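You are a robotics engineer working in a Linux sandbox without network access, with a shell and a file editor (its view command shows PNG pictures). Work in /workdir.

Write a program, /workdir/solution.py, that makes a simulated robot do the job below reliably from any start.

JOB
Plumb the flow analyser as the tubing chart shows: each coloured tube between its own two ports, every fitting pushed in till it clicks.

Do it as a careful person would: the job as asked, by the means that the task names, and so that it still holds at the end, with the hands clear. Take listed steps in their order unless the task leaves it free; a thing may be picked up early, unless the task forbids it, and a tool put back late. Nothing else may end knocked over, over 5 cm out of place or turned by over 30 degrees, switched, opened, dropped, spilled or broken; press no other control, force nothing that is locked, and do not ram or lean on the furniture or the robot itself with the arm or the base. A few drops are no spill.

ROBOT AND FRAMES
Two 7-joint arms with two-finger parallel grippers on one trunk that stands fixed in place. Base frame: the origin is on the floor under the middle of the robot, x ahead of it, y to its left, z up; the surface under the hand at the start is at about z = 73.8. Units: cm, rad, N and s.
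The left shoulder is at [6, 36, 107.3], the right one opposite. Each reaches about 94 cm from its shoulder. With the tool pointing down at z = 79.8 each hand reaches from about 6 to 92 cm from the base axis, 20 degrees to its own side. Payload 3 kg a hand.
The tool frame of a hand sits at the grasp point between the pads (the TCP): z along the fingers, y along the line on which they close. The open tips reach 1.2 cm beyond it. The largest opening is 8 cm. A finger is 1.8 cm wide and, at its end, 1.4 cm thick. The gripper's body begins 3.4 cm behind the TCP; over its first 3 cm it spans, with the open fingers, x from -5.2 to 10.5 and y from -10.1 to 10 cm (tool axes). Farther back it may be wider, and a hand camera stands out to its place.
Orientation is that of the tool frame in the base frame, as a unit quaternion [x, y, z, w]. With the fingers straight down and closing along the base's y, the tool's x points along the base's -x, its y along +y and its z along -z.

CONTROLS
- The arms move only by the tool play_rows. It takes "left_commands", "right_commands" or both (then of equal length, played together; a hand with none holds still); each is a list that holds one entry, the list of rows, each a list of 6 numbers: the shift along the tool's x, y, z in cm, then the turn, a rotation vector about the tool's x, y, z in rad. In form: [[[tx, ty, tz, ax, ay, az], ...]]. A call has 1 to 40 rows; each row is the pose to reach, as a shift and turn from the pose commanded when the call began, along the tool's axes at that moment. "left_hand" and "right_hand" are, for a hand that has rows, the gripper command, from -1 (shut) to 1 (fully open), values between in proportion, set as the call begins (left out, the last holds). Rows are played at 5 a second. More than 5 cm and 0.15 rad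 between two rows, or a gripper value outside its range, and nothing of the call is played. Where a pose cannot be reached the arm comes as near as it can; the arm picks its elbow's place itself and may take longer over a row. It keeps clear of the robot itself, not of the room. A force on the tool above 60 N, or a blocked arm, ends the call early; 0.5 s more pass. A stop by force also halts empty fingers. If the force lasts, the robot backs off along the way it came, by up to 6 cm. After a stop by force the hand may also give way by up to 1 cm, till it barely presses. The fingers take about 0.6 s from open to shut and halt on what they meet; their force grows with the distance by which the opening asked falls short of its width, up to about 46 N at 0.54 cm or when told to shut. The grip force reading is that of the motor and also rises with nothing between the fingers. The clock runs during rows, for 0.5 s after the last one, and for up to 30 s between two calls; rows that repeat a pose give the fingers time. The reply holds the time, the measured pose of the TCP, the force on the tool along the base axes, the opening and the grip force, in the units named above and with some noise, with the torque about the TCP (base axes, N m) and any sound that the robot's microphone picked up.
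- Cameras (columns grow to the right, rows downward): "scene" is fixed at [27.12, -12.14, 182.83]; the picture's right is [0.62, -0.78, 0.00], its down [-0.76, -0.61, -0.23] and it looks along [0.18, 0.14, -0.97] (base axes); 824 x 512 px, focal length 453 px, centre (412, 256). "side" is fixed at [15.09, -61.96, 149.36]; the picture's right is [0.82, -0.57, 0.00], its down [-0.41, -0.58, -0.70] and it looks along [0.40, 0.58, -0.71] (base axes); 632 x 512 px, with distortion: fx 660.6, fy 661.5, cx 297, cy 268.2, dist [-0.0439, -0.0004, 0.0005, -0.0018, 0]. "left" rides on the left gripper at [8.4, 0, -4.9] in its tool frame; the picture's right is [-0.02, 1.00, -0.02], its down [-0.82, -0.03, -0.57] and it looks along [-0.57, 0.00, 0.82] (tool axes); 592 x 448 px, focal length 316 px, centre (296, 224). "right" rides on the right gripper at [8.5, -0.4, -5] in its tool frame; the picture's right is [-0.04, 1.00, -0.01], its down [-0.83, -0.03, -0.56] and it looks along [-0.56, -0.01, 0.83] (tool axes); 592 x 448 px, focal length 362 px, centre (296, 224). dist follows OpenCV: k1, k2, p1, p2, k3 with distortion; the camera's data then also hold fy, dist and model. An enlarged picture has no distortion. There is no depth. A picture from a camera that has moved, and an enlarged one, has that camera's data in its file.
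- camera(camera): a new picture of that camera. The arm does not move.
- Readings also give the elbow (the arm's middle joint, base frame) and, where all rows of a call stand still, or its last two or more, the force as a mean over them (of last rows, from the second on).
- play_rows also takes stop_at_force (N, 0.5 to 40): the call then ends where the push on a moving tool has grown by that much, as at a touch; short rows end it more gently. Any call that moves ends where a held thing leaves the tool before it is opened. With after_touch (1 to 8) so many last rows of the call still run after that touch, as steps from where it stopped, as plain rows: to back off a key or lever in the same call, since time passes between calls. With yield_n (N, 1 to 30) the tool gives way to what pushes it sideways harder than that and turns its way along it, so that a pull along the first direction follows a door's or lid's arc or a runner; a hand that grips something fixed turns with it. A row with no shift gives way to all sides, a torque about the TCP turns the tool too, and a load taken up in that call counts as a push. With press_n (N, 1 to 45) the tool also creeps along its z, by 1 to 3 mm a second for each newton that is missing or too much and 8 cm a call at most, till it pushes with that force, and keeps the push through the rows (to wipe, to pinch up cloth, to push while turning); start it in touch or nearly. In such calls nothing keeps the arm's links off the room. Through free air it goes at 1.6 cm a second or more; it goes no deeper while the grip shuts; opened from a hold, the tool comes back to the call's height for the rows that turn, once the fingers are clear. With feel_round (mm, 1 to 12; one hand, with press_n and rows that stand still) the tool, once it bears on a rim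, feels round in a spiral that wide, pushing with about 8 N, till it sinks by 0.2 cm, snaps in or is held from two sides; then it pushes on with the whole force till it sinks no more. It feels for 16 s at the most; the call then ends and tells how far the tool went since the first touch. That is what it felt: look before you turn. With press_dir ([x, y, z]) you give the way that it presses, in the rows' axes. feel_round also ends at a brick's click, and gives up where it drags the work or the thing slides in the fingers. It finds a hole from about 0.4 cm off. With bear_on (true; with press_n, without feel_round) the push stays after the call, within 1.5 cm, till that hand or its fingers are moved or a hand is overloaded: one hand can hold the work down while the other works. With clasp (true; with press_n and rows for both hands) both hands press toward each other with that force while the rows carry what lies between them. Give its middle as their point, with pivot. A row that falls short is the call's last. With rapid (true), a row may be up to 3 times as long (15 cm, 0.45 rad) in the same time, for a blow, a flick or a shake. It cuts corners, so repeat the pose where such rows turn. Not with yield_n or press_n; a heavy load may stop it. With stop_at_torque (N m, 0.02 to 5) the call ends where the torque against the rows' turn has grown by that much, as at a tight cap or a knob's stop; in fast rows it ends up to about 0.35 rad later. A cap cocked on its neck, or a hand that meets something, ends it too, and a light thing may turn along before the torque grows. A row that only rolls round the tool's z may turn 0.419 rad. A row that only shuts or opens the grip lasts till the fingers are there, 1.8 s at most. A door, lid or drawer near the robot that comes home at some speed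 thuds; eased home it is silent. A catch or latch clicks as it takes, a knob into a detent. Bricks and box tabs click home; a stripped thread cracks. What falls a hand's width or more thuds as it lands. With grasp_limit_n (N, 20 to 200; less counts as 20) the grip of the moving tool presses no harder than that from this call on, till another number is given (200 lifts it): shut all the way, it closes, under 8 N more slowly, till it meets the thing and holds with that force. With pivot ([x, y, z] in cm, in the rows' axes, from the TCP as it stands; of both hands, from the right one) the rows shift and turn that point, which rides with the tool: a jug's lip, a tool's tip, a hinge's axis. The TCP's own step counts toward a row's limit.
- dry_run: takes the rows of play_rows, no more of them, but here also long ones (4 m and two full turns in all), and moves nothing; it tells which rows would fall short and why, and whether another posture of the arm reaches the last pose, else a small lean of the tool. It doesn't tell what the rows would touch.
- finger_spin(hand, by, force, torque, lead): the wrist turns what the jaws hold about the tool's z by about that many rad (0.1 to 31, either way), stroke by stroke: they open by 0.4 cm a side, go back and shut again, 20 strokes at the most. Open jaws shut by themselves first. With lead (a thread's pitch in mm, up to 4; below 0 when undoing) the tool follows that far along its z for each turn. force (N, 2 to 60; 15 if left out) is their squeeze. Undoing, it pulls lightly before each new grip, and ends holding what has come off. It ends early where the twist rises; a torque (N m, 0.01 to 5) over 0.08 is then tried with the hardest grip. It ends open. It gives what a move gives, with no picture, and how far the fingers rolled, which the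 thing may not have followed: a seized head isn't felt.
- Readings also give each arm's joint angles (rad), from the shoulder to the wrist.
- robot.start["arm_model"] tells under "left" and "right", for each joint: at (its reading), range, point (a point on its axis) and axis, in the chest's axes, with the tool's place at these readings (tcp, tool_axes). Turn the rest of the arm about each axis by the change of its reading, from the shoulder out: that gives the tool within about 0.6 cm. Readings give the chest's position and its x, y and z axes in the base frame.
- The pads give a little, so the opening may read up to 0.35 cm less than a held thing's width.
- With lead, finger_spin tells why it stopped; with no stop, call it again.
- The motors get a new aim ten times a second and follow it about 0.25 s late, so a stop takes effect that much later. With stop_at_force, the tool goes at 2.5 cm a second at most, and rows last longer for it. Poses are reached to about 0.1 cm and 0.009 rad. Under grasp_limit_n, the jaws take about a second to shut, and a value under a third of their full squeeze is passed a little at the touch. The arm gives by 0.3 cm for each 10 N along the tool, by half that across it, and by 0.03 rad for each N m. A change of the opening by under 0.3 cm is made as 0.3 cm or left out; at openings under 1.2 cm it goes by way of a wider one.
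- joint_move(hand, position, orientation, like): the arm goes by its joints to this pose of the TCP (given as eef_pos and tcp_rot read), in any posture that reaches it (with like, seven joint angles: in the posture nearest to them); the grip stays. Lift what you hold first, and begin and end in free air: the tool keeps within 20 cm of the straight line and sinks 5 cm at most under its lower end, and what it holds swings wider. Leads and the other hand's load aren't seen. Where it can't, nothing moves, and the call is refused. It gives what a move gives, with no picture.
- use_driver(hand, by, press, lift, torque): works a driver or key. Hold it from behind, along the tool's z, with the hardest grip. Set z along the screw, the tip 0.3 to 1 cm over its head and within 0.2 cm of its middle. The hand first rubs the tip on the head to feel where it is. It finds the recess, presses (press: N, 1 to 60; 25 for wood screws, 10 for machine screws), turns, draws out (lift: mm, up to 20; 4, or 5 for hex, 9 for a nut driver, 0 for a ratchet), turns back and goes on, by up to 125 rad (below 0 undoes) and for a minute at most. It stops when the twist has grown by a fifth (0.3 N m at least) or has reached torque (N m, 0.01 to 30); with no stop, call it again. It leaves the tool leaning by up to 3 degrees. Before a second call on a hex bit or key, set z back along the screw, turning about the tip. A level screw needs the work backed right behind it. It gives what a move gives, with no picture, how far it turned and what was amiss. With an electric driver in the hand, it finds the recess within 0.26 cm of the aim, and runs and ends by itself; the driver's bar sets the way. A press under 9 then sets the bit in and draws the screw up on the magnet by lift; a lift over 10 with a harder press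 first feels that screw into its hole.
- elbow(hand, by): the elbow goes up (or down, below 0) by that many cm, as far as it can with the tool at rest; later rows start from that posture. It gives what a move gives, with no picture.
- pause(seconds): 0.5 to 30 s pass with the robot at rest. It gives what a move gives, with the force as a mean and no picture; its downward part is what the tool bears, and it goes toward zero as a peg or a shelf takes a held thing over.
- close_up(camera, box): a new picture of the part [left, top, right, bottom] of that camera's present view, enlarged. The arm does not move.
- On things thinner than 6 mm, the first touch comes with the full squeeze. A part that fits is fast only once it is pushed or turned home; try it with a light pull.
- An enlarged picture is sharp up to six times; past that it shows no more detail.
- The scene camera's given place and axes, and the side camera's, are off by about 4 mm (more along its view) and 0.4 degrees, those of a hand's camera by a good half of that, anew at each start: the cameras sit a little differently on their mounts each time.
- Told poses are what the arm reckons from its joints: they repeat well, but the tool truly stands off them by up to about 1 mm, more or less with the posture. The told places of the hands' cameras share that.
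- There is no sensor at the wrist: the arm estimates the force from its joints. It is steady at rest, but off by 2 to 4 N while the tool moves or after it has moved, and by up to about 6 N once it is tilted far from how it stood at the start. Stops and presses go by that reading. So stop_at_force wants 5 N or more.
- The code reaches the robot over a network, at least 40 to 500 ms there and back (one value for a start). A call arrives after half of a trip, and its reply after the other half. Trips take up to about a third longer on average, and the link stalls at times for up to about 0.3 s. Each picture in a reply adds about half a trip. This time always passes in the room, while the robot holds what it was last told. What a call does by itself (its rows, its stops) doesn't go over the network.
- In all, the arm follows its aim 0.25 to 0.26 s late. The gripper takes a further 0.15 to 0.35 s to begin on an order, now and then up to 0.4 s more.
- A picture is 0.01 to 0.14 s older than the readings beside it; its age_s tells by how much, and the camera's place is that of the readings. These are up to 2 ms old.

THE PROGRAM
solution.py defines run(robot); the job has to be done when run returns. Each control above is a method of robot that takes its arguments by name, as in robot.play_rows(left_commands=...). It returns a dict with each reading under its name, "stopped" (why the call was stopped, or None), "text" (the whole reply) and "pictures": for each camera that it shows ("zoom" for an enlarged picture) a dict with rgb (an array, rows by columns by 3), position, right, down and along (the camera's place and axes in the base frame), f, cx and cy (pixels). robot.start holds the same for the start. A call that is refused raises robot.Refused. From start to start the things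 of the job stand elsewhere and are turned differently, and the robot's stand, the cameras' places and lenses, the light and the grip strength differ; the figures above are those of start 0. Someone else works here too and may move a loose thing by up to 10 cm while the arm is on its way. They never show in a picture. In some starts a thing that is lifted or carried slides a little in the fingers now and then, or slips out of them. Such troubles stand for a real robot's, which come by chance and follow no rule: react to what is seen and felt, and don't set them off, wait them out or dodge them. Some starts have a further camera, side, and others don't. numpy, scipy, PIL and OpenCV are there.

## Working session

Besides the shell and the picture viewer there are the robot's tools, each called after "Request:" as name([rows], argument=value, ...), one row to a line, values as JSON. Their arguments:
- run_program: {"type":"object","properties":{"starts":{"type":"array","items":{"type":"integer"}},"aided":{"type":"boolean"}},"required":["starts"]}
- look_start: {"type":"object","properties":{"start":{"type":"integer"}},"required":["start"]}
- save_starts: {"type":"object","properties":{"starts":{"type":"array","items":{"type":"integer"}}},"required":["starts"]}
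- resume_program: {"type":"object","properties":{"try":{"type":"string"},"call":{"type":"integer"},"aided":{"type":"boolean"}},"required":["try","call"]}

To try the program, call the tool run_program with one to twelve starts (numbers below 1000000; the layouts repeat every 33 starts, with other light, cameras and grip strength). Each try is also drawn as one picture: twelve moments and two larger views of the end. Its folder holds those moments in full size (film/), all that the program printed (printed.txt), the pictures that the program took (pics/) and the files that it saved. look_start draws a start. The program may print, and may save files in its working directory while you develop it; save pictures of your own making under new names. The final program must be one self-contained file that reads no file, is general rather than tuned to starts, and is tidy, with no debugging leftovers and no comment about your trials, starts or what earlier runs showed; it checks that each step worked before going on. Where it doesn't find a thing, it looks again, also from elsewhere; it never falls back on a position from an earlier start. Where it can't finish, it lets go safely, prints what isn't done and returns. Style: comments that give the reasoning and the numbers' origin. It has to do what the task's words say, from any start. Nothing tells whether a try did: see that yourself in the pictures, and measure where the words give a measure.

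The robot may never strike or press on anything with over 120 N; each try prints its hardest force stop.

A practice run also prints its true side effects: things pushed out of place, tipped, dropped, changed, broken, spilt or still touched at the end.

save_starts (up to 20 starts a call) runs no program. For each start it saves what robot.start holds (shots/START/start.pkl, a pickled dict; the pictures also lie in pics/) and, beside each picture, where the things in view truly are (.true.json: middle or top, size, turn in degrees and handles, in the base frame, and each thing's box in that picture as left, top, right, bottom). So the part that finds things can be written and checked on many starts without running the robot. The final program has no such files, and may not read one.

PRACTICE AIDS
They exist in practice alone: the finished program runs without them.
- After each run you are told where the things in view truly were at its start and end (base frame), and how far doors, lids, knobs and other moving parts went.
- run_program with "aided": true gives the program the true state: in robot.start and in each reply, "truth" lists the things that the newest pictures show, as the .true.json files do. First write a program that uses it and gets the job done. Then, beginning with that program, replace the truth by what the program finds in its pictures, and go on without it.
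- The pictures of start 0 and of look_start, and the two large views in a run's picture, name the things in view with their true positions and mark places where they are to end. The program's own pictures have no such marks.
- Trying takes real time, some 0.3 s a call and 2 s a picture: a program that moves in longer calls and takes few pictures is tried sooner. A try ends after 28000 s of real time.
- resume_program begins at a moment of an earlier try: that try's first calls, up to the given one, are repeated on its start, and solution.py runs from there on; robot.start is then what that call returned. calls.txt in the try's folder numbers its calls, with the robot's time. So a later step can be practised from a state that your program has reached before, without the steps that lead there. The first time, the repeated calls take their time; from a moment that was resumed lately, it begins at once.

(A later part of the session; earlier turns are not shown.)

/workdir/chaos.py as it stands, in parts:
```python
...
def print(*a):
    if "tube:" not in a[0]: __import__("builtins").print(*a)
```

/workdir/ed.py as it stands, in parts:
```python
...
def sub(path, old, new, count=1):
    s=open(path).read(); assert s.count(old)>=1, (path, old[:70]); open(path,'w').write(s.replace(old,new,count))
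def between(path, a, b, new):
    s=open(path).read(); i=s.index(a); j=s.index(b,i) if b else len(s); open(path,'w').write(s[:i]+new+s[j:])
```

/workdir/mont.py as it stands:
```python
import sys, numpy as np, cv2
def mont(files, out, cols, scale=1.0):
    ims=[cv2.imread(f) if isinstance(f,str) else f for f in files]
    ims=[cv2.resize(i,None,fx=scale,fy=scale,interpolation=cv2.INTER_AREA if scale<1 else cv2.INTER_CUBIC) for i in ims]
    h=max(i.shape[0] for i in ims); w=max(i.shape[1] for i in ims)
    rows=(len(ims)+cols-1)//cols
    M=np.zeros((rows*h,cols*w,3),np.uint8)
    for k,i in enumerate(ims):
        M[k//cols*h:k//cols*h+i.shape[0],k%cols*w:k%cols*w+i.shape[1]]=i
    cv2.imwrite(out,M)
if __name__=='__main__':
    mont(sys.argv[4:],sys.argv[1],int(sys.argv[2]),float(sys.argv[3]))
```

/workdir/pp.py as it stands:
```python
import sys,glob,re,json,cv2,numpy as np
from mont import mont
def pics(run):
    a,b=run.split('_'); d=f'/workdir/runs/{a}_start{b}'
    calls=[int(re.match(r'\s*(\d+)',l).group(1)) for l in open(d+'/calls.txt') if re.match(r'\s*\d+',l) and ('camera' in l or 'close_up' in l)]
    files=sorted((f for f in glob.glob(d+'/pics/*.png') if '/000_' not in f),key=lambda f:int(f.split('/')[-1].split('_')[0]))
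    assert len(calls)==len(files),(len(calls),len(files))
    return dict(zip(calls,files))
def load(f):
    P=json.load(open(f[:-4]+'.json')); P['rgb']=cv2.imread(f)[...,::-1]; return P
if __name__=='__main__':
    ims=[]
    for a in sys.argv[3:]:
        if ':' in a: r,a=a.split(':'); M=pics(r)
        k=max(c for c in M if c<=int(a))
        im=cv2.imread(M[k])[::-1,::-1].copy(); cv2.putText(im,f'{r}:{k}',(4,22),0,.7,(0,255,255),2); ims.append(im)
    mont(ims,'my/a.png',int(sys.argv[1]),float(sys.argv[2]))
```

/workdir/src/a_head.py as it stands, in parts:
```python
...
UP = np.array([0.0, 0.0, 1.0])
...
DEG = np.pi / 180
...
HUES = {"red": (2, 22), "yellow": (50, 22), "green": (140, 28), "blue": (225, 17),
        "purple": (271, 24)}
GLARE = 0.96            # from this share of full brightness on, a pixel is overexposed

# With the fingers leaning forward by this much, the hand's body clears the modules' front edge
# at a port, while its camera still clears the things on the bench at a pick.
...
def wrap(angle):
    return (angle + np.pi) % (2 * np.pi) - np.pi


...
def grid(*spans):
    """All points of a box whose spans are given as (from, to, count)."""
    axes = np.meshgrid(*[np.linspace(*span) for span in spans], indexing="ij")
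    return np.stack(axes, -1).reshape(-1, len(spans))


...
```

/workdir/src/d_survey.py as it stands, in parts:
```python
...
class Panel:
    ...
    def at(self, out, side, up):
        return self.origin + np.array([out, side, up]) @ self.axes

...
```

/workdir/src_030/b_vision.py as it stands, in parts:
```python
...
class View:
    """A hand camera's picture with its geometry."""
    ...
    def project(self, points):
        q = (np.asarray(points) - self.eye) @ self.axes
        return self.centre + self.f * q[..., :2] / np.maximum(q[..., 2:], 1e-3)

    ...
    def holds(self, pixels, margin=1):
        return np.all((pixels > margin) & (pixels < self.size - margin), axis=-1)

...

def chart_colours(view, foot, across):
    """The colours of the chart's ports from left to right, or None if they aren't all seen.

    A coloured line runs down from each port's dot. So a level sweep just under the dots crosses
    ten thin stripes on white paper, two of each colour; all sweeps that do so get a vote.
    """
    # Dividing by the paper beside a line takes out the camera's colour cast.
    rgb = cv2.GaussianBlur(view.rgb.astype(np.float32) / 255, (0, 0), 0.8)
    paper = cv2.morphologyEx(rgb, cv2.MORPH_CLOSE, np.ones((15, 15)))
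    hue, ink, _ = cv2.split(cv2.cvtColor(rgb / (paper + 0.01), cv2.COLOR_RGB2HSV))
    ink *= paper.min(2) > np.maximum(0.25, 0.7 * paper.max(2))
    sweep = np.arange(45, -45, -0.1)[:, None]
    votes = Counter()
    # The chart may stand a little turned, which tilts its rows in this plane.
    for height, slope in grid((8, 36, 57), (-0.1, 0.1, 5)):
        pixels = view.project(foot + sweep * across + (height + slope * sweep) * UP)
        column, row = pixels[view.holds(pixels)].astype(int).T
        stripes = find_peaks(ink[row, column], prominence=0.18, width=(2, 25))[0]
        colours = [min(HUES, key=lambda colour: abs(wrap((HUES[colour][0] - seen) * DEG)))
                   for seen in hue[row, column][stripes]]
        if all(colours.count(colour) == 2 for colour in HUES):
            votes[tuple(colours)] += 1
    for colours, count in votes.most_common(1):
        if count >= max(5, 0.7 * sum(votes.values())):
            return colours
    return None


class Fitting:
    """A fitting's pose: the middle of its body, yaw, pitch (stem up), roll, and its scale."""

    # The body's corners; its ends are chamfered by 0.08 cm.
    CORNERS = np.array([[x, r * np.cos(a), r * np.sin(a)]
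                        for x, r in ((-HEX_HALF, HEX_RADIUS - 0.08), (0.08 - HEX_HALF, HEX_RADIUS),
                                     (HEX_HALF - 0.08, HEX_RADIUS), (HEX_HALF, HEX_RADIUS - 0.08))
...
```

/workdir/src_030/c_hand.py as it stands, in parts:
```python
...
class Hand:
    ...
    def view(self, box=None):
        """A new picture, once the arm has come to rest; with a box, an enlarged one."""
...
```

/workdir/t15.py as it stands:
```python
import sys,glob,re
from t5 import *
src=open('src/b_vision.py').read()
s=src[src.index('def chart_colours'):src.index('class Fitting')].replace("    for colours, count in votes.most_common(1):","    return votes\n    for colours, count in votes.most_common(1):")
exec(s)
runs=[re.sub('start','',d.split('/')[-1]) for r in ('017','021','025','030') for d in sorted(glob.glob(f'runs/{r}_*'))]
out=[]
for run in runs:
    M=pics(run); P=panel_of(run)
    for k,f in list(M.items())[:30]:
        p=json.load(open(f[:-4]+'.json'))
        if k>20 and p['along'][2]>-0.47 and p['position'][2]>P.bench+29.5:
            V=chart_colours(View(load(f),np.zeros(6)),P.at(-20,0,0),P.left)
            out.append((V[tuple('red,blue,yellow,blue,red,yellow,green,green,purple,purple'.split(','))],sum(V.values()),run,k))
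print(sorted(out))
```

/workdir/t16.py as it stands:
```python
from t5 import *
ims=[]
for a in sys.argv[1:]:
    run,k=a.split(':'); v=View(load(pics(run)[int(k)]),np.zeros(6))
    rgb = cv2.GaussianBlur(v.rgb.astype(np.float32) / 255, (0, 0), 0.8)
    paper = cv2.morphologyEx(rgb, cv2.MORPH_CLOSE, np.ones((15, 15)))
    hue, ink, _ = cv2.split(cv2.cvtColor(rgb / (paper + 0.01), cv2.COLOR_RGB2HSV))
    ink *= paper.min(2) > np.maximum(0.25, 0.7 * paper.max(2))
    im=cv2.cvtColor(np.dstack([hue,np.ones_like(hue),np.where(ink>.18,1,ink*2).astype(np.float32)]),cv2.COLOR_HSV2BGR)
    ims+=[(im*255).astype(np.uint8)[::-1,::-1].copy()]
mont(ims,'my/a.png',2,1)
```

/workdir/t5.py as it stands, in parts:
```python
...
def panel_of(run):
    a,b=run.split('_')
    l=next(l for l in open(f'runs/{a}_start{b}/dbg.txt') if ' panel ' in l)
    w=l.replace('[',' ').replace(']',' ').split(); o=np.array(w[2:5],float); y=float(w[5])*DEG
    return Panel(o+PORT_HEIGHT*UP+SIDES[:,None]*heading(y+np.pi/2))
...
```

```bash
cd /workdir && cat src/c_hand.py src/e_job.py
```

```text
# ---------------------------------------------------------------------------------- moving

class Trouble(Exception):
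    """A step hasn't worked; the text says how that showed."""


class Hand:
    """One arm with gripper and camera. place, yaw, lean and bank are its commanded pose."""

    def __init__(self, robot, side):
        self.robot, self.side, self.reply = robot, side, robot.start
        self.sign = 1 if side == "left" else -1
        self.shoulder = np.array(robot.start["chest position"]) + [6, 36 * self.sign, 0]
        self.rest_joints = self.read("joint angles")
        self.yaw = 0.0
        self.adopt_pose()
        self.start_pose = self.measured()
        self.fix = np.zeros(6)
        view = View(robot.start["pictures"][side], self.fix)
        self.eye = (view.eye - self.place) @ self.axes
        along = view.axes[:, 2] @ self.axes
        self.squint = np.arctan2(-along[0], along[2])
        self.hold = None
        self.heard_snap = False

    def read(self, name):
        return np.array(self.reply[f"{self.side}_{name}"], float)

    def measured(self):
        return self.read("eef_pos"), Rotation.from_quat(self.read("tcp_rot")).as_matrix()

    def adopt_pose(self):
        """Take the measured pose for the commanded one, as the robot does after a stop."""
        self.place, self.axes = self.measured()
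        yaw, self.bank, dip = Rotation.from_matrix(self.axes @ FINGERS_DOWN).as_euler("ZXY")
        self.yaw, self.lean = self.yaw + wrap(yaw - self.yaw), -dip

    def twist(self, place, yaw):
        """How far the wrist is turned from mid-range, which is 45 degrees inward of the arm."""
        span = place - self.shoulder
        return yaw - np.arctan2(span[1], span[0]) + 45 * DEG * self.sign

    def facing(self, place, yaw):
        """The same heading, as the angle by which the wrist can turn to it."""
        twist = self.twist(place, yaw)
        return yaw - twist + wrap(twist)

    def strain(self, place, yaw, lean):
        """How much of the arm's reach or of its wrist's turn a pose needs; 1 is the limit.

        By the arm model, the wrist is 20.7 cm behind the TCP and 8.8 cm off the tool's axis.
        """
        axis, span = attitude(yaw, lean)[:, 2], place - self.shoulder
        stretch = np.hypot(span @ axis - 20.7, np.linalg.norm(np.cross(span, axis)) - 8.8)
        return max(stretch / REACH, abs(self.twist(place, yaw)) / TWIST)

    def move(self, place, yaw=None, lean=None, opening=None, pace=3.5, settle=0, **guard):
        """Go there in a straight line, at pace cm a row, and stand still for settle rows."""
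        start = np.array([*self.place, self.yaw, self.lean, self.bank])
        goal = np.array([*place, self.yaw if yaw is None else yaw,
                         self.lean if lean is None else lean, 0])
        way = goal - start
        # A row may turn by 0.15 rad at the most.
        count = 1 + int(max(np.linalg.norm(way[:3]) / pace, np.linalg.norm(way[3:]) / 0.12))
        poses = [start + way * min(row / count, 1) for row in range(1, count + settle + 1)]
        orders = dict(guard)
        if opening is not None:
            orders[f"{self.side}_hand"] = opening / 4 - 1
        # Twenty rows to a call keep each turn well under half a circle.
        for first in range(0, len(poses), 20):
            part = poses[first:first + 20]
            orders[f"{self.side}_commands"] = [[np.append(
                (pose[:3] - self.place) @ self.axes,
                Rotation.from_matrix(self.axes.T @ attitude(*pose[3:])).as_rotvec()).tolist()
                for pose in part]]
            self.reply = self.robot.play_rows(**orders)
            self.heard_snap |= "snap" in self.reply["text"]
            self.place, (self.yaw, self.lean, self.bank) = part[-1][:3], part[-1][3:]
            self.axes = attitude(*part[-1][3:])
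            dbg_move(self)  #DBG
            give = 0.6 + GIVE * np.linalg.norm(self.read("force"))
            if self.reply["stopped"] or np.linalg.norm(self.read("eef_pos") - self.place) > give:
                self.adopt_pose()
                raise Trouble(f"the {self.side} arm stopped short")

    def grip(self, opening, **limit):
        """Set the fingers and wait for them: they start up to 0.75 s late."""
        self.move(self.place, opening=opening, settle=4, **limit)
        return float(self.read("opening"))

    def rise(self):
        """Lift the empty hand out from among the tubes.

        A plugged tube can catch on the step behind a pad. It comes off when the hand goes back
        down and a little along the pull, which puts the slack tube midway between the fingers.
        """
        low = self.place
        for shift in (2, 4, -2, 6, 0):
            try:
                if self.place[2] < SAFE_Z - 1:
                    self.move([*self.place[:2], SAFE_Z], stop_at_force=SNAG)
                return
            except Trouble:
                across = self.axes[:, 1] * np.sign(self.axes[:, 1] @ self.read("force"))
                with suppress(Trouble):
                    self.move(low + 1.5 * UP, opening=5, stop_at_force=SNAG)
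                    self.move(self.place + shift * across, stop_at_force=SNAG)
        raise Trouble(f"the {self.side} hand is caught")

    def unwind(self):
        """With the upper arm upright, its two rolling joints can wind up against each other
        till they are at their ends. Go back to a posture like the first one."""
        if np.abs(self.read("joint angles") - self.rest_joints)[[0, 2]].max() > 1.5:
            dbg("unwind", self.side, self.read("joint angles"))  #DBG
            self.move([min(self.place[0], 50), self.place[1], SAFE_Z + 17], 0, 0)
            with suppress(self.robot.Refused):
                self.reply = self.robot.joint_move(
                    hand=self.side, position=self.place.tolist(), like=self.rest_joints.tolist(),
                    orientation=Rotation.from_matrix(self.axes).as_quat().tolist())
                self.adopt_pose()
            dbg("unwound", self.read("joint angles"), self.reply["stopped"])  #DBG

    def travel(self, place, yaw, lean, opening=None):
        """Go there with an empty hand, at a height that clears the modules."""
        self.rise()
        self.unwind()
        self.move([*place[:2], max(place[2], SAFE_Z)], yaw, lean, opening)
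        if place[2] < SAFE_Z:
            self.move(place, stop_at_force=SNAG)

    def park(self):
        """Wait out to the side, clear of the other arm."""
        place = self.shoulder + [34, 16 * self.sign, 0]
        if np.linalg.norm(place - self.place) > 2:
            self.travel(place, 0, 0)

    def view(self, box=None):
        """A new picture, once the arm has come to rest; with a box, an enlarged one."""
        self.reply = self.robot.pause(seconds=0.5)
        self.adopt_pose()
        if box is None:
            reply = self.robot.camera(camera=self.side)
        else:
            reply = self.robot.close_up(camera=self.side, box=box)
        dbg_view(reply)  #DBG
        return View(reply["pictures"][self.side if box is None else "zoom"], self.fix)

    def pose_to_see(self, eye, target, yaw):
        """The pose that puts the camera at eye, with the target half way up its picture."""
        sight = np.subtract(target, eye)
        lean = np.arctan2(sight @ heading(yaw), -sight[2]) - self.squint
        return eye - attitude(yaw, lean) @ self.eye, yaw, lean

    def close_up(self, points):
        """An enlarged picture that shows these points, as far as the camera sees them."""
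        lens = View(self.robot.start["pictures"][self.side], np.zeros(6))
        place, axes = self.start_pose
        pixels = lens.project(place + (points - self.place) @ self.axes @ axes.T)
        low, high = np.clip([pixels.min(0), pixels.max(0)], 0, lens.size)
        half = lens.size * max(*((high - low) / lens.size), 0.25) / 2
        middle = np.clip((low + high) / 2, half, lens.size - half)
        return self.view([int(edge) for edge in (*(middle - half), *(middle + half))])

    def note_hold(self, fitting):
        self.hold = (fitting, *self.measured())

    def held(self, place=None, axes=None):
        """Where the held fitting is now, or would be with the hand in another pose."""
        if place is None:
            place, axes = self.measured()
        fitting, noted_place, noted_axes = self.hold
        turn = axes @ noted_axes.T
        yaw, dip, roll = Rotation.from_matrix(turn @ fitting.axes).as_euler("ZYX")
        middle = place + turn @ (fitting.middle - noted_place)
        return Fitting(fitting.colour, [*middle, yaw, -dip, roll, fitting.scale])


# ---------------------------------------------------------------------------------- the job

# Points on the hand that can meet something, in the tool's axes: the open fingers, their knees,
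# the body, the block on its front, and the camera.
HAND_SHAPE = np.vstack([grid((-0.9, 0.9, 2), (-2.8, 2.8, 7), (-1, 1.2, 2)),
                        grid((-0.9, 0.9, 2), (-3.9, 3.9, 7), (-3, -1.9, 2)),
                        grid((-2.2, 2.2, 3), (-10.1, 10.1, 15), (-9, -3.4, 3)),
                        grid((-5.2, -3, 2), (-1.6, 1.6, 3), (-7.9, -4.3, 2)),
                        grid((7.2, 10.5, 2), (-2.5, 2.5, 4), (-8.1, -4.8, 2))])


class Job:
    """The plumbing. Places before the modules are given as (out, side, up), see Panel."""

    def __init__(self, hands):
        self.hands, self.hand = hands, hands[0]
        self.panel = survey(hands)
        self.colours = read_chart(hands, self.panel)
        self.plugged = set()        # the ports whose fittings have snapped in
        self.refuge = None          # the pose in which to put down what the hand holds
        self.failed_at = []         # where something couldn't be taken
        self.failures = Counter()   # by colour
        self.colour = None          # of the tube being worked on
        dbg("panel", self.panel.origin, self.panel.yaw / DEG, self.colours)  #DBG
        dbg_save(self)  #DBG

    # -- what is known

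    def ports_of(self, colour):
        return [port for port in range(PORT_COUNT) if self.colours[port] == colour]

    def open_ports(self, colour):
        return [port for port in self.ports_of(colour) if port not in self.plugged]

    def fixed(self):
        return {self.colours[port] for port in self.plugged}

    def way(self, port):
        """1 if a port's partner is to its left, -1 if to its right."""
        return 1 if port == self.ports_of(self.colours[port])[1] else -1

    def failures_at(self, point):
        return sum(np.linalg.norm(place - point) < 2 for place in self.failed_at)

    # -- looking

    def use(self, hand):
        """Only one arm is over the bench at a time."""
        self.hand = hand
        for other in self.hands:
            if other is not hand:
                other.park()

    def within_reach(self, place, yaw, lean):
        """The place, or the nearest to it toward the shoulder that the hand in use reaches."""
        for _ in range(20):
            if self.hand.strain(place, yaw, lean) > 1:
                place = place + unit((self.hand.shoulder - place) * [1, 1, 0])
        return place

    def look(self, eye, target, hands):
        """A view from eye toward target, by the one of these hands that gets there best."""
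        poses = {hand: hand.pose_to_see(eye, target, self.panel.yaw) for hand in hands}
        self.use(min(hands, key=lambda hand: hand.strain(*poses[hand])))
        place, yaw, lean = poses[self.hand]
        self.hand.travel(self.within_reach(place, yaw, lean), yaw, lean, opening=8)
        return self.hand.view()

    def scan(self, colours, sides):
        """Look down from one station after another till the loose fittings are all seen."""
        panel, layout = self.panel, Layout(self.panel)
        # From 40 cm up a view spans some 60 cm, half of the bench before the modules.
        stations = [(26, side) for side in sides] + [(16, 0), (20, 36), (20, -36), (34, 8)]
        for out, side in stations:
            layout.add(self.look(panel.at(out, side, 40), panel.at(out - 15, side, 0), self.hands))
            seen = Counter(fitting.colour for fitting in layout.fittings
                           if fitting.match > 0.8 or not self.failures_at(fitting.middle))
            if all(seen[colour] >= len(self.open_ports(colour)) for colour in colours):
                break
        dbg("cross", [f"{a[0]}/{b[0]}:{len(p)}" for (a, b), p in layout.crossings.items() if p])  #DBG
        dbg("scan", [(f.colour[0], *panel.local(f.middle)[:2].round().astype(int).tolist(), round((f.yaw - panel.yaw) / DEG)) for f in layout.fittings])  #DBG
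        return layout

    def look_closely(self, fitting, hand):
        """A view from just above a fitting, the layout in it, and the fitting as seen there.
        Glare or an arch may hide it from one side; if it is seen from none, it has been moved."""
        for eye in ((7, 0, 26), (14, 6, 24), (2, -7, 26)):
            view = self.look(fitting.middle + eye @ self.panel.axes,
                             fitting.middle + 3 * self.panel.ahead, [hand])
            layout = Layout(self.panel)
            layout.add(view)
            seen = layout.find(fitting, 2.5)
            if seen:
                return view, layout, seen
            dbg("not seen from", eye)  #DBG
        raise Trouble("the fitting isn't where it was seen")

    # -- choosing

    def fits(self, place, yaw, lean):
        """Whether the hand can come down to this pose past the modules and plugged fittings."""
        panel = self.panel
        out, side, up = panel.local(place + HAND_SHAPE @ attitude(yaw, lean).T).T
        # The modules reach about 6 cm past the outer ports.
        on_module = (out < 0.4) & (np.abs(side) < panel.sides[0] + 7) & (up < 14)
        # A fitting is its body and then its cone, each with 0.3 cm to spare.
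        radius = np.where(out < 2 * HEX_HALF + 0.4, HEX_RADIUS, CONE_RADIUS) + 0.3
        beside = np.abs(side[:, None] - panel.sides[list(self.plugged)]).min(1, initial=np.inf)
        return not np.any(on_module | (out < 2 * HEX_HALF + CONE + 0.5) & (beside < radius + 0.3)
                          & (up < PORT_HEIGHT + radius))

    def hindrance(self, layout, fitting, hand, pose):
        """The cost of a grasp in this pose: by the arm's reach, the modules and the tubes."""
        if hand.strain(*pose) > 1:
            return 3 * BLOCKED
        if not self.fits(*pose):
            return BLOCKED
        return layout.hindrance(fitting, *pose[:2], HUES, self.fixed())

    def easiest_grasp(self, layout, fitting, hand, lying=None):
        """The cost and the pose of the best way to take a fitting, as it lies or would lie.

        Where room is short, the hand can lean more or less, grip farther back, or come a little
        askew, which the closing fingers put right.
        """
        options = []
        for askew, tilt, back in product((0, 8, -8, 16, -16), (0, 4, -8), (0, 0.4)):
< truncated lines 307-460 >
...)
        if not grasps:
            raise Trouble("there is no room to take the fitting or its tube")
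        cost, (place, yaw, lean) = min(grasps, key=lambda grasp: grasp[0])

        def promise(shift):
            # It won't follow exactly, so the places round the aim count too.
            costs = [self.easiest_grasp(layout, fitting, hand, fitting.changed(shift + off))[0]
                     for off in (*panel.axes[:2], *-panel.axes[:2])]
            out = panel.local(fitting.middle + shift)[0]
            return np.mean(costs) + 0.3 * np.linalg.norm(shift) + 0.35 * max(15 - out, out - 22, 0)

        shift = min((far * heading(panel.yaw + turn * 30 * DEG) for far in (3, 5, 7)
                     for turn in range(12)), key=promise)
        dbg("shift", cost, panel.local(place), yaw / DEG, lean / DEG, "by", panel.axes @ shift, promise(shift))  #DBG
        self.failed_at.append(place)
        hand.travel(place + 3 * UP, yaw, lean, opening=OPEN)
        self.lower(place - 0.15 * UP)
        self.refuge = (hand.place + 0.1 * UP, yaw, lean)
        width = hand.grip(0, grasp_limit_n=GENTLE)
        dbg("tube", width, hand.read("eef_pos") - place)  #DBG
        if width < 0.05:
            raise Trouble("the fingers didn't close on the tube")
        hand.move(hand.place + 2 * UP, stop_at_force=SNAG)
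        hand.move(hand.place + shift, stop_at_force=SNAG)
        self.refuge = (self.refuge[0] + shift, yaw, lean)

    def put_down(self):
        """Lay what the hand holds on the bench, from above, and lift the hand."""
        hand = self.hand
        if self.refuge and hand.read("opening") > 0.05:
            place, yaw, lean = self.refuge
            place = self.within_reach(place, yaw, lean)
            with suppress(Trouble):
                if np.linalg.norm((place - hand.place)[:2]) > 2:
                    high = max(hand.place[2], self.panel.bench + 9)
                    hand.move([*hand.place[:2], high], stop_at_force=SNAG)
                    hand.move([*place[:2], high], yaw, lean, stop_at_force=SNAG)
            self.lower(np.array([*hand.place[:2], place[2]]))
        if self.refuge:
            hand.grip(OPEN, grasp_limit_n=FIRM)
        self.refuge = None
        hand.rise()

    def carry_tube(self, layout, side, way):
        """Hoist the tube till it hangs free of the others, and lay it down toward this side.

        It hangs 6.5 cm behind the hand, and its free end stays where it first touches the bench.
        """
        hand, panel = self.hand, self.panel
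        held = hand.held()
        (out, beside, _), lean = panel.local(hand.place), hand.lean - held.pitch
        # An arch close behind the fitting would ride up on its tube; farther back it slides off.
        if any(layout.lies_on(colour, held) for colour in self.fixed() - {self.colour}):
            ahead = self.within_reach(panel.at(min(out, 6), beside, 8), panel.yaw, lean)
            hand.move(ahead, panel.yaw, lean, stop_at_force=SNAG)
        top = self.within_reach(panel.at(14, beside, HANG + 7), panel.yaw, lean)
        hand.move(top, panel.yaw, lean, stop_at_force=SNAG)
        spot = self.spot_beside(layout, side, way)
        dbg("spot", panel.local(spot))  #DBG
        over = self.within_reach(spot + 6.5 * panel.ahead + (HANG + 7) * UP, panel.yaw, lean)
        hand.move(over, pace=1.5, settle=8)
        self.refuge = self.resting_pose(layout, side, taken=[spot])
        hand.move(over - 13 * UP, pace=1.5)
        hand.move(panel.at(9, side + 4 * way, 16), pace=1.5)

    # -- plugging

    def see_held(self, *also):
        """Measure how the fitting sits in the fingers: it may have slid, rolled or tipped."""
        hand, guess = self.hand, self.hand.held()
        view = hand.close_up(np.vstack([guess.middle + grid(*[(-1.3, 1.3, 2)] * 3), *also]))
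        starts = [guess.changed(pitch=pitch, roll=roll) for pitch in (0, -0.3, 0.3)
                  for roll in (0, 30 * DEG)]
        fitting = fit_fitting([view], guess, [0.3, 0.3, 0.3, 0.02, 0.3, 1, 0.01], starts, tail_rims)
        dbg_fit("held", fitting, guess)  #DBG
        if fitting.match < 0.55:
            raise Trouble("the fitting isn't seen to sit well in the fingers")
        hand.note_hold(fitting)
        return view

    def line_up(self, port, offset):
        """Bring the stem before the port. Gives the TCP's place with the fitting home.

        Fitting and port are seen in one picture, so the errors of arm and camera cancel. The
        hand stands off to the side that the tube bends to, where that doesn't hide the port.
        """
        hand, panel, aim = self.hand, self.panel, self.panel.ports[port]
        hand.move(panel.at(9, panel.sides[port] + 2.5 * self.way(port), PORT_HEIGHT + 6.5),
                  panel.yaw, LEAN, stop_at_force=SNAG)
        view = self.see_held(aim + grid((0, 0, 1), (-1.2, 1.2, 2), (-1.2, 1.2, 2)))
        (seen,), (clarity,) = centre_on_bores(view, aim[None], panel.left)
        dbg("port", port, (panel.axes @ (seen - aim))[1:], clarity)  #DBG
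        if clarity > 0.6:
            aim = seen
        held = hand.held()
        yaw, lean = hand.yaw + wrap(panel.yaw - held.yaw), hand.lean - held.pitch
        home = aim + offset - hand.held(np.zeros(3), attitude(yaw, lean)).point(HEX_HALF)
        # The pads' front corner is 1.3 cm ahead of the TCP; half the stem has to go in at least.
        if not -24 * DEG < held.pitch < 18 * DEG or panel.local(home)[0] < 1.3 - STEM / 2:
            raise Trouble("the fitting has slid too far in the fingers")
        hand.move(home - 3 * panel.ahead, yaw, lean, stop_at_force=SNAG)
        hand.move(home - (STEM + 0.5) * panel.ahead, pace=0.5, settle=3)
        return home

    def push(self, home, gripped):
        """Push along the port's axis in steps of 2 mm. Gives SNAPPED, ENTERED or MISSED.

        The arm gives sideways under the load, and a cocked fitting jams: so each step steers
        back to the axis, and at the full push the hand wiggles once round. A gripped fitting
        tells by a side force that the bore isn't quite where it was seen; the hand yields to that.
        """
        hand, panel = self.hand, self.panel
        rest, touch, wiggles = hand.read("force"), None, 0
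        hand.heard_snap = False
        log = []  #DBG
        # The jolt of a stiff fitting that goes home can stop the arm.
        with suppress(Trouble):
            while not hand.heard_snap:
                force, off = hand.read("force") - rest, hand.read("eef_pos") - home
                push, depth = -force @ panel.ahead, off @ panel.ahead
                if push > 3 or depth > -.6: log.append(f"{depth:.2f}:{push:.0f}")  #DBG
                if gripped and touch is None and push > 4:
                    touch = (push, depth)
                # In the bore, 10 N more take the stem about 0.25 cm on; on the face it stands.
                if touch and push > touch[0] + 10 and depth < touch[1] + 0.07:
                    dbg("push MISSED", " ".join(log))  #DBG
                    return MISSED
                if depth > 0.3 or wiggles > 6:
                    dbg("push ENTERED", " ".join(log), "|", panel.axes @ off, panel.axes @ force)  #DBG
                    return ENTERED
                if touch:
                    off -= 0.025 * force
                if push > FULL_PUSH:
                    wiggles += 1
                    off -= 0.12 * heading(wiggles * 60 * DEG)[:2] @ panel.axes[1:]
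                steer = 0.8 * (off - (off @ panel.ahead) * panel.ahead)
                hand.move(hand.place + 0.2 * (push <= FULL_PUSH) * panel.ahead - steer)
            # The snap comes up to 2 mm before the stop; a hard push springs that far by itself.
            if push < FULL_PUSH / 2:
                hand.move(hand.place + 0.25 * panel.ahead)
        dbg("push", hand.heard_snap, " ".join(log), "|", panel.axes @ (hand.read("eef_pos") - home), panel.axes @ (hand.read("force") - rest), hand.read("opening"))  #DBG
        return SNAPPED if hand.heard_snap else ENTERED

    def let_go(self):
        """Take the push off, so that the arm doesn't spring forward, and open the fingers."""
        self.hand.move(self.hand.read("eef_pos"))
        self.hand.grip(OPEN)

    def seat(self, port):
        """Push a fitting that sticks in its port home by its rear face, the fingers closed
        loosely round the cone: this doesn't hang on the pads' friction."""
        hand, panel = self.hand, self.panel
        home = panel.ports[port] + OVER_AXIS * UP - (2 * HEX_HALF + 1.25) * panel.ahead
        hand.move(home - (STEM + 0.3) * panel.ahead, panel.yaw, LEAN, stop_at_force=SNAG)
        hand.grip(2 * CONE_RADIUS + 0.14)
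        snapped = self.push(home, gripped=False) == SNAPPED
        self.let_go()
        return snapped

    def plug(self, port):
        """Push the held fitting home. The bore takes a stem that is up to about 0.12 cm off, so
        after a miss the aim moves by a little more than that."""
        hand, panel = self.hand, self.panel
        for offset in 0.15 * np.array([0 * UP, UP, -UP, panel.left, -panel.left]):
            outcome = self.push(self.line_up(port, offset), gripped=True)
            if outcome != MISSED:
                scale = hand.held().scale
                self.let_go()
                if outcome == SNAPPED or self.seat(port):
                    self.plugged.add(port)
                    self.refuge = None
                    return
                # The fingers are just behind the body now: take it again, to pull it out.
                hand.move(hand.place + 1.85 * panel.ahead, stop_at_force=SNAG)
                if hand.grip(0) < 1.1:
                    raise Trouble("the fitting has fallen out of its port")
                middle = hand.place + 0.6 * panel.ahead - OVER_AXIS * UP
                hand.note_hold(Fitting(self.colour, [*middle, panel.yaw, 0, 0, scale]))
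            hand.move(hand.read("eef_pos") - 3 * panel.ahead, pace=0.5)
        raise Trouble("the fitting didn't snap in")

    def inspect(self, port):
        """Whether a fitting has snapped into the port and is seen there, with no gap to the face.
        One that merely sticks in the port is pushed home."""
        panel = self.panel
        middle = panel.ports[port] - HEX_HALF * panel.ahead
        guess = Fitting(self.colours[port], [*middle, panel.yaw, 0, 0, 1])
        sticks = False
        for side in (0, 6, -6):
            view = self.look(middle + np.array([11, side, 20]) @ panel.axes, middle, self.hands)
            seen = fit_fitting([view], guess, [0.5, 0.1, 0.05, 0.03, 0.03, 1, 0.04],
                               [guess, guess.changed(roll=30 * DEG)])
            dbg("inspect", port, seen.match, panel.local(seen.point(HEX_HALF))[0], seen.scale)  #DBG
            if seen.match > 0.45:
                if port in self.plugged and panel.local(seen.point(HEX_HALF))[0] < 0.3:
                    return True
                sticks = True
        self.plugged.discard(port)
        if sticks:
            self.hand.travel(guess.point(-4) + OVER_AXIS * UP, panel.yaw, LEAN, opening=OPEN)
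            if self.seat(port):
                self.plugged.add(port)
        return False

    # -- the whole

    def step(self, colours):
        """Plug one fitting, or else bring one to where that can be done."""
        panel = self.panel
        begun = [colour for colour in colours if len(self.open_ports(colour)) == 1]
        self.colour = (begun or colours)[0]
        if begun:
            layout = self.scan(begun[:1], [panel.sides[self.ports_of(self.colour)].mean()])
        else:
            layout = self.scan(colours, [22, -22])
            self.colour = self.next_colour(layout, colours)
        if not layout.ends(self.colour):
            for port in self.open_ports(self.colour):
                self.inspect(port)
            raise Trouble("no loose fitting is seen")
        fitting, port, hand = self.choose(layout)
        dbg("==", fitting.colour, port, hand.side, "t", max(h.reply["t"] for h in self.hands))  #DBG
        tried = self.failures_at(fitting.middle)
        # The place counts as failed till the fitting is safely away from it.
        self.failed_at.append(fitting.middle)
        top, close, fitting = self.look_closely(fitting, hand)
        if tried >= 2 or self.easiest_grasp(close, fitting, hand)[0] >= BLOCKED:
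            dbg("blocked", self.easiest_grasp(close, fitting, hand)[0], tried)  #DBG
            # The first time round, another tube or end may prove easier than a shift.
            if begun or tried:
                self.shift_clear(close, fitting)
            return
        self.take_fitting(close, top, fitting)
        hand.move(hand.place + (9.5 if begun else 5) * UP, stop_at_force=SNAG)
        # If the port is out of this hand's reach, the fitting is laid down between the arms.
        reaches = hand.strain(panel.ports[port], panel.yaw, LEAN) <= 1
        side = panel.sides[port] if reaches else -panel.origin[1]
        if not begun:
            self.carry_tube(layout, side, self.way(port))
        elif not reaches:
            self.refuge = self.resting_pose(layout, side)
        self.failed_at.pop()
        if reaches:
            self.plug(port)

    def finish(self):
        """Work till all is plugged and seen to be so. Gives the colours that are not."""
        for _ in range(PATIENCE * PORT_COUNT):
            hopeful = [colour for colour in HUES if self.failures[colour] < PATIENCE]
            colours = [colour for colour in hopeful if self.open_ports(colour)]
            try:
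                self.put_down()
                dbg_save(self)  #DBG
                if colours:
                    # A tube that keeps failing waits till the others are out of its way.
                    easy = [colour for colour in colours if self.failures[colour] < PATIENCE / 2]
                    self.step(easy or colours)
                    continue
                for port in sorted(self.plugged):
                    self.colour = self.colours[port]
                    if self.colour in hopeful and not self.inspect(port):
                        raise Trouble("a fitting wasn't home")
                break
            except Trouble as trouble:
                print(f"{self.colour} tube: {trouble}")
                dbg("TROUBLE", self.colour, str(trouble)[:60])  #DBG
                self.failures[self.colour] += 1
        with suppress(Trouble):
            self.put_down()
        return [colour for colour in HUES if self.open_ports(colour) or colour not in hopeful]


def run(robot):
    hands = [Hand(robot, "left"), Hand(robot, "right")]
    try:
        undone = Job(hands).finish()
        print(f"Tubes not done: {', '.join(undone)}." if undone else "All ten fittings are home.")
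    except Trouble as trouble:
        print(f"No tube is plumbed: {trouble}.")
    for hand in hands:
        with suppress(Trouble):
            hand.park()
```

```bash
cd /workdir && python3 t16.py 021_47:31 030_78:30 021_36:31 025_72:87 && cp my/a.png my/ink1.png && python3 pp.py 2 1 021_47:31 030_78:30 021_36:31 025_72:87 && cp my/a.png my/raw1.png
```

```text
(no output)
```

View /workdir/my/ink1.png

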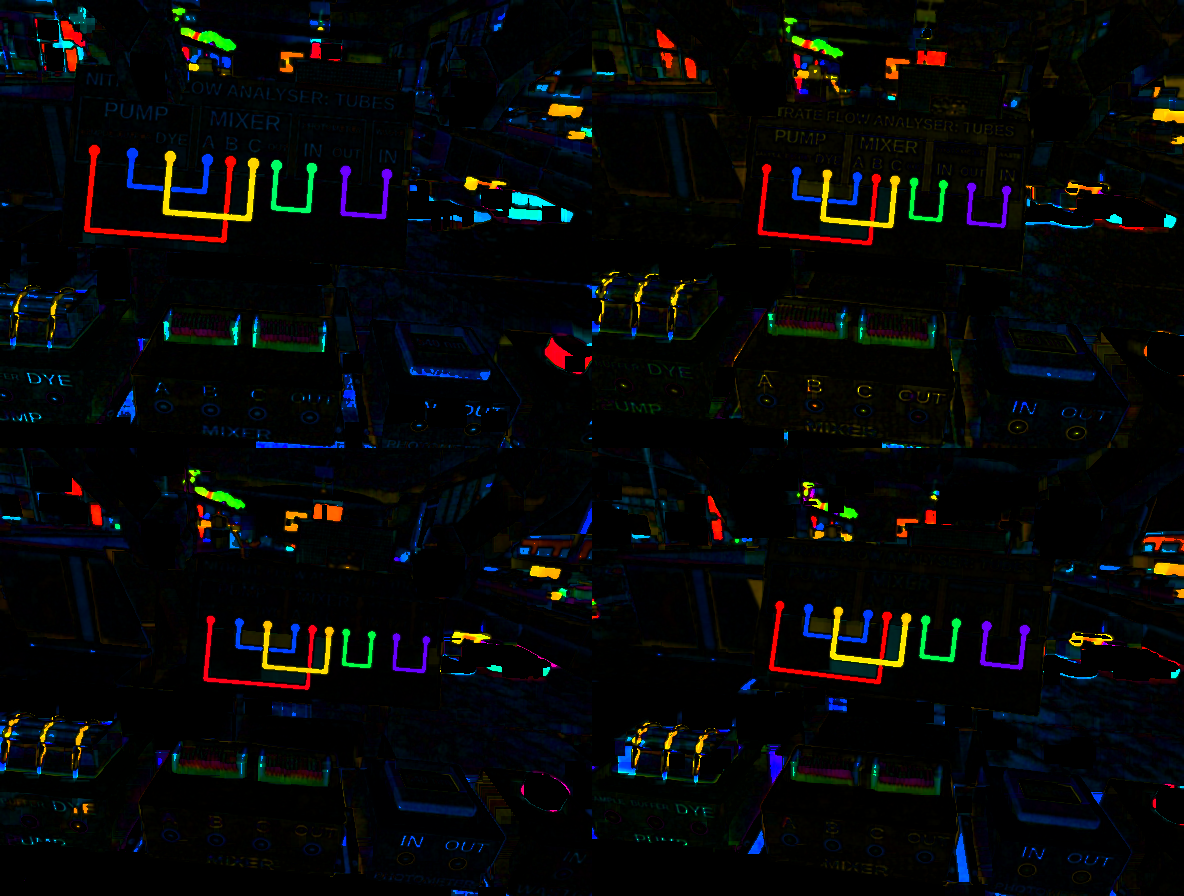

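View /workdir/my/raw1.png

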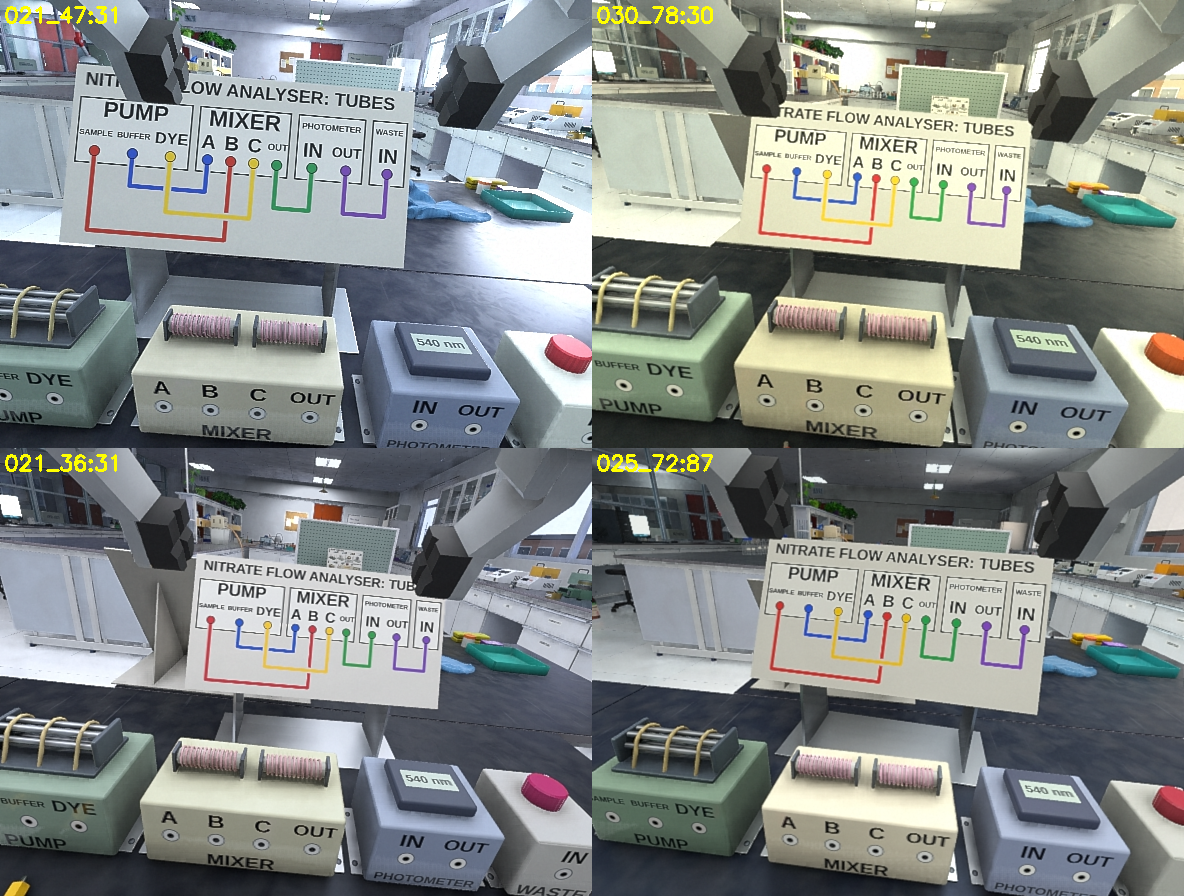

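```bash
cd /workdir && cp -r src src_031b && cat ed.py && python3 - <<'E'
from ed import *
between(B,'def chart_colours','class Fitting','''def chart_colours(view, foot, across):
    """The colours of the chart's ports from left to right, or None if they aren't all seen.

    A coloured line runs down from each port's dot. So a level sweep just under the dots crosses
    ten thin stripes on white paper, two of each colour; all sweeps that do so get a vote.
    """
    # Dividing by the paper beside a line takes out the camera's colour cast.
    rgb = cv2.GaussianBlur(view.rgb.astype(np.float32) / 255, (0, 0), 0.8)
    paper = cv2.morphologyEx(rgb, cv2.MORPH_CLOSE, np.ones((15, 15)))
    hue, ink, _ = cv2.split(cv2.cvtColor(rgb / (paper + 0.01), cv2.COLOR_RGB2HSV))
    ink *= paper.min(2) > np.maximum(0.25, 0.7 * paper.max(2))
    _, drawing = cv2.connectedComponents(np.uint8(ink > INK))
    # The lines are about 4 pixels thick, so this leaves only their upright stretches.
    upright = cv2.erode(ink, np.ones((7, 1)))
    sweep = np.arange(45, -45, -0.1)[:, None]
    votes = Counter()
    # The chart may stand a little turned, which tilts its rows in this plane.
    for height, slope in grid((8, 36, 113), (-0.1, 0.1, 5)):
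        pixels = view.project(foot + sweep * across + (height + slope * sweep) * UP)
        column, row = pixels[view.holds(pixels)].astype(int).T
        peaks = find_peaks(upright[row, column], prominence=INK, width=(2, 25))[0]
        stripes = [(min(HUES, key=lambda colour: abs(wrap((HUES[colour][0] - hue[at]) * DEG))),
                    drawing[at]) for at in zip(row[peaks], column[peaks])]
        # A tube's two stripes are joined on the paper; coloured things behind the chart aren't.
        colours = [stripe[0] for stripe in stripes if stripes.count(stripe) == 2]
        if all(colours.count(colour) == 2 for colour in HUES):
            votes[tuple(colours)] += 1
    for colours, count in votes.most_common(1):
        if count >= max(8, 0.7 * sum(votes.values())):
            return colours
    return None


''')
sub(A,'''GLARE = 0.96            # from this share of full brightness on, a pixel is overexposed
''','''GLARE = 0.96            # from this share of full brightness on, a pixel is overexposed
INK = 0.18              # the saturation that parts the chart's coloured lines from its paper
''')
E
sed -n '/^def chart_colours/,/^class Fitting/p' src/b_vision.py | tail -8; time python3 t15.py
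```

```text
A,B,C,D,J,Z=[f'/workdir/src/{n}.py' for n in ('a_head','b_vision','c_hand','d_survey','e_job','z_dbg')]
def sub(path, old, new, count=1):
    s=open(path).read(); assert s.count(old)>=1, (path, old[:70]); open(path,'w').write(s.replace(old,new,count))
def between(path, a, b, new):
    s=open(path).read(); i=s.index(a); j=s.index(b,i) if b else len(s); open(path,'w').write(s[:i]+new+s[j:])
            votes[tuple(colours)] += 1
    for colours, count in votes.most_common(1):
        if count >= max(8, 0.7 * sum(votes.values())):
            return colours
    return None


class Fitting:
[(0, 0, '017_35', 29), (0, 0, '017_37', 30), (0, 0, '017_39', 31), (0, 0, '017_41', 31), (0, 0, '017_42', 30), (0, 0, '017_43', 31), (0, 0, '017_44', 31), (0, 0, '017_45', 30), (0, 0, '017_46', 30), (0, 0, '017_48', 31), (0, 0, '021_33', 30), (0, 0, '021_34', 30), (0, 0, '021_36', 31), (0, 0, '021_47', 31), (0, 0, '021_47', 35), (0, 0, '021_49', 29), (0, 0, '021_50', 31), (0, 0, '021_51', 31), (0, 0, '021_52', 31), (0, 0, '025_101', 31), (0, 0, '025_114', 31), (0, 0, '025_34', 30), (0, 0, '025_69', 33), (0, 0, '025_70', 60), (0, 0, '025_72', 87), (0, 0, '025_73', 32), (0, 0, '025_74', 32), (0, 0, '025_75', 57), (0, 0, '025_77', 32), (0, 0, '025_80', 31), (0, 0, '025_82', 30), (0, 0, '030_102', 30), (0, 0, '030_105', 30), (0, 0, '030_110', 31), (0, 0, '030_66', 29), (0, 0, '030_67', 30), (0, 0, '030_71', 30), (0, 0, '030_76', 31), (0, 0, '030_78', 30), (0, 0, '030_78', 33), (0, 0, '030_79', 32), (0, 0, '030_83', 30), (0, 0, '030_84', 32), (0, 0, '030_85', 30), (0, 5, '017_38', 30), (0, 5, '017_40', 31)]
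real	0m5.753s
user	0m5.705s
sys	0m0.244s
```

```bash
cd /workdir && cat > t17.py <<'E'
from t5 import *
run,k='021_47',31
view=View(load(pics(run)[k]),np.zeros(6)); P=panel_of(run)
foot,across=P.at(-20,0,0),P.left
rgb = cv2.GaussianBlur(view.rgb.astype(np.float32) / 255, (0, 0), 0.8)
paper = cv2.morphologyEx(rgb, cv2.MORPH_CLOSE, np.ones((15, 15)))
hue, ink, _ = cv2.split(cv2.cvtColor(rgb / (paper + 0.01), cv2.COLOR_RGB2HSV))
ink *= paper.min(2) > np.maximum(0.25, 0.7 * paper.max(2))
_, drawing = cv2.connectedComponents(np.uint8(ink > INK))
upright = cv2.erode(ink, np.ones((7, 1)))
sweep = np.arange(45, -45, -0.1)[:, None]
for height in np.arange(17,24,0.5):
    pixels = view.project(foot + sweep * across + (height + 0 * sweep) * UP)
    column, row = pixels[view.holds(pixels)].astype(int).T
    peaks,pr = find_peaks(upright[row, column], prominence=INK, width=(2, 25))
    print(height,[(int(hue[a]),int(drawing[a]),round(float(upright[a]),2)) for a in zip(row[peaks],column[peaks])])
E
python3 t17.py; cat t15.py | head -6
```

```text
17.0 [(1, 108, 0.6), (54, 108, 0.6), (2, 108, 0.2), (53, 108, 0.63)]
17.5 [(2, 108, 0.57), (54, 108, 0.61), (3, 108, 0.59), (53, 108, 0.61)]
18.0 [(1, 108, 0.6), (53, 108, 0.62), (2, 108, 0.58), (54, 108, 0.6)]
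18.5 [(2, 108, 0.6), (53, 108, 0.6), (2, 108, 0.6), (53, 108, 0.61), (144, 117, 0.55), (145, 117, 0.53), (266, 116, 0.48), (265, 116, 0.48)]
19.0 [(2, 108, 0.58), (53, 108, 0.61), (2, 108, 0.61), (54, 108, 0.62), (144, 117, 0.52), (144, 117, 0.52), (266, 116, 0.47), (266, 116, 0.49), (201, 111, 0.29)]
19.5 [(1, 108, 0.61), (54, 108, 0.65), (2, 108, 0.57), (54, 108, 0.59), (143, 117, 0.52), (144, 117, 0.55), (266, 116, 0.48), (265, 116, 0.49), (199, 111, 0.22)]
20.0 [(1, 108, 0.59), (225, 130, 0.64), (53, 108, 0.6), (225, 127, 0.62), (2, 108, 0.6), (54, 108, 0.6), (145, 117, 0.56), (144, 117, 0.55), (266, 116, 0.49), (264, 116, 0.47), (183, 109, 0.26)]
20.5 [(2, 108, 0.58), (225, 130, 0.63), (53, 108, 0.62), (225, 127, 0.65), (2, 108, 0.6), (55, 108, 0.62), (144, 117, 0.54), (144, 117, 0.53), (265, 116, 0.47), (266, 116, 0.47), (176, 110, 0.24), (178, 109, 0.35)]
21.0 [(2, 108, 0.61), (225, 130, 0.65), (53, 108, 0.63), (225, 127, 0.65), (2, 108, 0.58), (55, 108, 0.6), (144, 117, 0.52), (143, 117, 0.53), (264, 116, 0.47), (266, 116, 0.49)]
21.5 [(2, 108, 0.59), (226, 130, 0.64), (53, 108, 0.6), (225, 127, 0.63), (2, 108, 0.59), (54, 108, 0.59), (144, 117, 0.54), (144, 117, 0.56), (265, 116, 0.49), (266, 116, 0.49)]
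22.0 [(2, 108, 0.59), (226, 130, 0.63), (52, 108, 0.62), (225, 127, 0.64), (2, 108, 0.6), (52, 108, 0.62), (144, 117, 0.55), (144, 117, 0.54), (264, 116, 0.49), (265, 116, 0.47), (180, 120, 0.25), (181, 120, 0.33)]
22.5 [(2, 108, 0.6), (225, 130, 0.66), (52, 108, 0.62), (225, 127, 0.66), (2, 108, 0.59), (52, 108, 0.6), (143, 117, 0.51), (143, 117, 0.51), (264, 116, 0.48), (265, 116, 0.48), (182, 120, 0.23)]
23.0 [(1, 108, 0.6), (227, 130, 0.66), (48, 108, 0.61), (227, 127, 0.66), (2, 108, 0.6), (49, 108, 0.58), (142, 117, 0.52), (143, 117, 0.54), (264, 116, 0.49), (265, 116, 0.5)]
23.5 [(2, 108, 0.64), (226, 130, 0.69), (50, 108, 0.65), (226, 127, 0.68), (2, 108, 0.64), (51, 108, 0.64), (144, 117, 0.57), (143, 117, 0.57), (266, 116, 0.51), (266, 116, 0.51), (52, 132, 0.67)]
import sys,glob,re
from t5 import *
src=open('src/b_vision.py').read()
s=src[src.index('def chart_colours'):src.index('class Fitting')].replace("    for colours, count in votes.most_common(1):","    return votes\n    for colours, count in votes.most_common(1):")
exec(s)
runs=[re.sub('start','',d.split('/')[-1]) for r in ('017','021','025','030') for d in sorted(glob.glob(f'runs/{r}_*'))]
```

```bash
cd /workdir && python3 - <<'E'
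from ed import *
sub(B,'''    _, drawing = cv2.connectedComponents(np.uint8(ink > INK))
''','''    # Where blue crosses yellow the two blend to grey; widening the lines bridges that.
    _, drawing = cv2.connectedComponents(cv2.dilate(np.uint8(ink > INK), np.ones((5, 5))))
''')
E
time python3 t15.py; cat t14.py
```

```text
[(35, 35, '021_34', 30), (36, 37, '025_34', 30), (38, 38, '030_67', 30), (42, 42, '025_70', 60), (43, 43, '021_52', 31), (43, 43, '025_69', 33), (43, 43, '030_85', 30), (44, 44, '017_37', 30), (45, 45, '017_41', 31), (45, 45, '021_36', 31), (45, 45, '030_102', 30), (45, 45, '030_105', 30), (45, 45, '030_76', 31), (46, 46, '017_43', 31), (46, 48, '017_38', 30), (47, 47, '017_39', 31), (47, 47, '030_78', 33), (48, 48, '025_72', 87), (48, 48, '025_74', 32), (49, 49, '030_78', 30), (50, 50, '017_45', 30), (50, 50, '030_71', 30), (50, 50, '030_79', 32), (51, 51, '030_84', 32), (52, 52, '017_42', 30), (52, 52, '021_50', 31), (52, 52, '021_51', 31), (53, 53, '021_47', 31), (53, 53, '021_47', 35), (53, 53, '025_75', 57), (53, 54, '017_40', 31), (54, 54, '017_35', 29), (54, 54, '025_101', 31), (54, 54, '025_82', 30), (54, 54, '030_66', 29), (55, 55, '021_33', 30), (55, 56, '017_46', 30), (56, 56, '017_44', 31), (57, 57, '017_48', 31), (57, 57, '025_73', 32), (57, 57, '030_110', 31), (57, 57, '030_83', 30), (58, 58, '021_49', 29), (58, 58, '025_77', 32), (59, 59, '025_80', 31), (64, 64, '025_114', 31)]
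import sys,glob,re,pickle,os
exec(''.join(open(f'src/{n}.py').read() for n in ('a_head','b_vision','c_hand','d_survey')))
from pp import pics,load
np.set_printoptions(precision=1,suppress=True,linewidth=200)
L=[]
def dbg(*a): L.append(a)
runs=[re.sub('start','',d.split('/')[-1]) for r in ('017','021','025','030','031') for d in sorted(glob.glob(f'runs/{r}_*'))]
F=[]
for run in runs:
    M=pics(run); S=[]; level=BENCH_Z+PORT_HEIGHT
    for k in list(M)[:8]:
        v=View(load(M[k]),np.zeros(6)); S.append((int('right' in M[k]),v,port_pixels(v,level,heading(90*DEG))))
    try:
        rough,matched=gather_ports(S)
        cnt=np.bincount(np.concatenate([m[3] for m in matched]))
        ports,fix=adjust_bundle(S); F.append(fix/MOUNT_DOUBT)
        P=Panel(ports); ch=None
        if run!='031_27':
            k=list(M)[8]; ch=chart_colours(View(load(M[k]),fix[int('right' in M[k])]),P.at(-20,0,0),P.left)
        print(run,'n',sum(len(s[2]) for s in S),cnt.sum(),'min',cnt.min(),f'rms {L[-1][3]:.2f} off {np.abs(rough-ports).max():.1f} fix {np.abs(fix/MOUNT_DOUBT).max():.1f}',ch and ''.join(c[0] for c in ch))
    except Trouble as e: print(run,e)
F=np.vstack(F); print(F.std(0).round(2).tolist()); print(F[2*runs.index('031_27'):][:2])
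real	0m5.775s
user	0m5.746s
sys	0m0.260s
```

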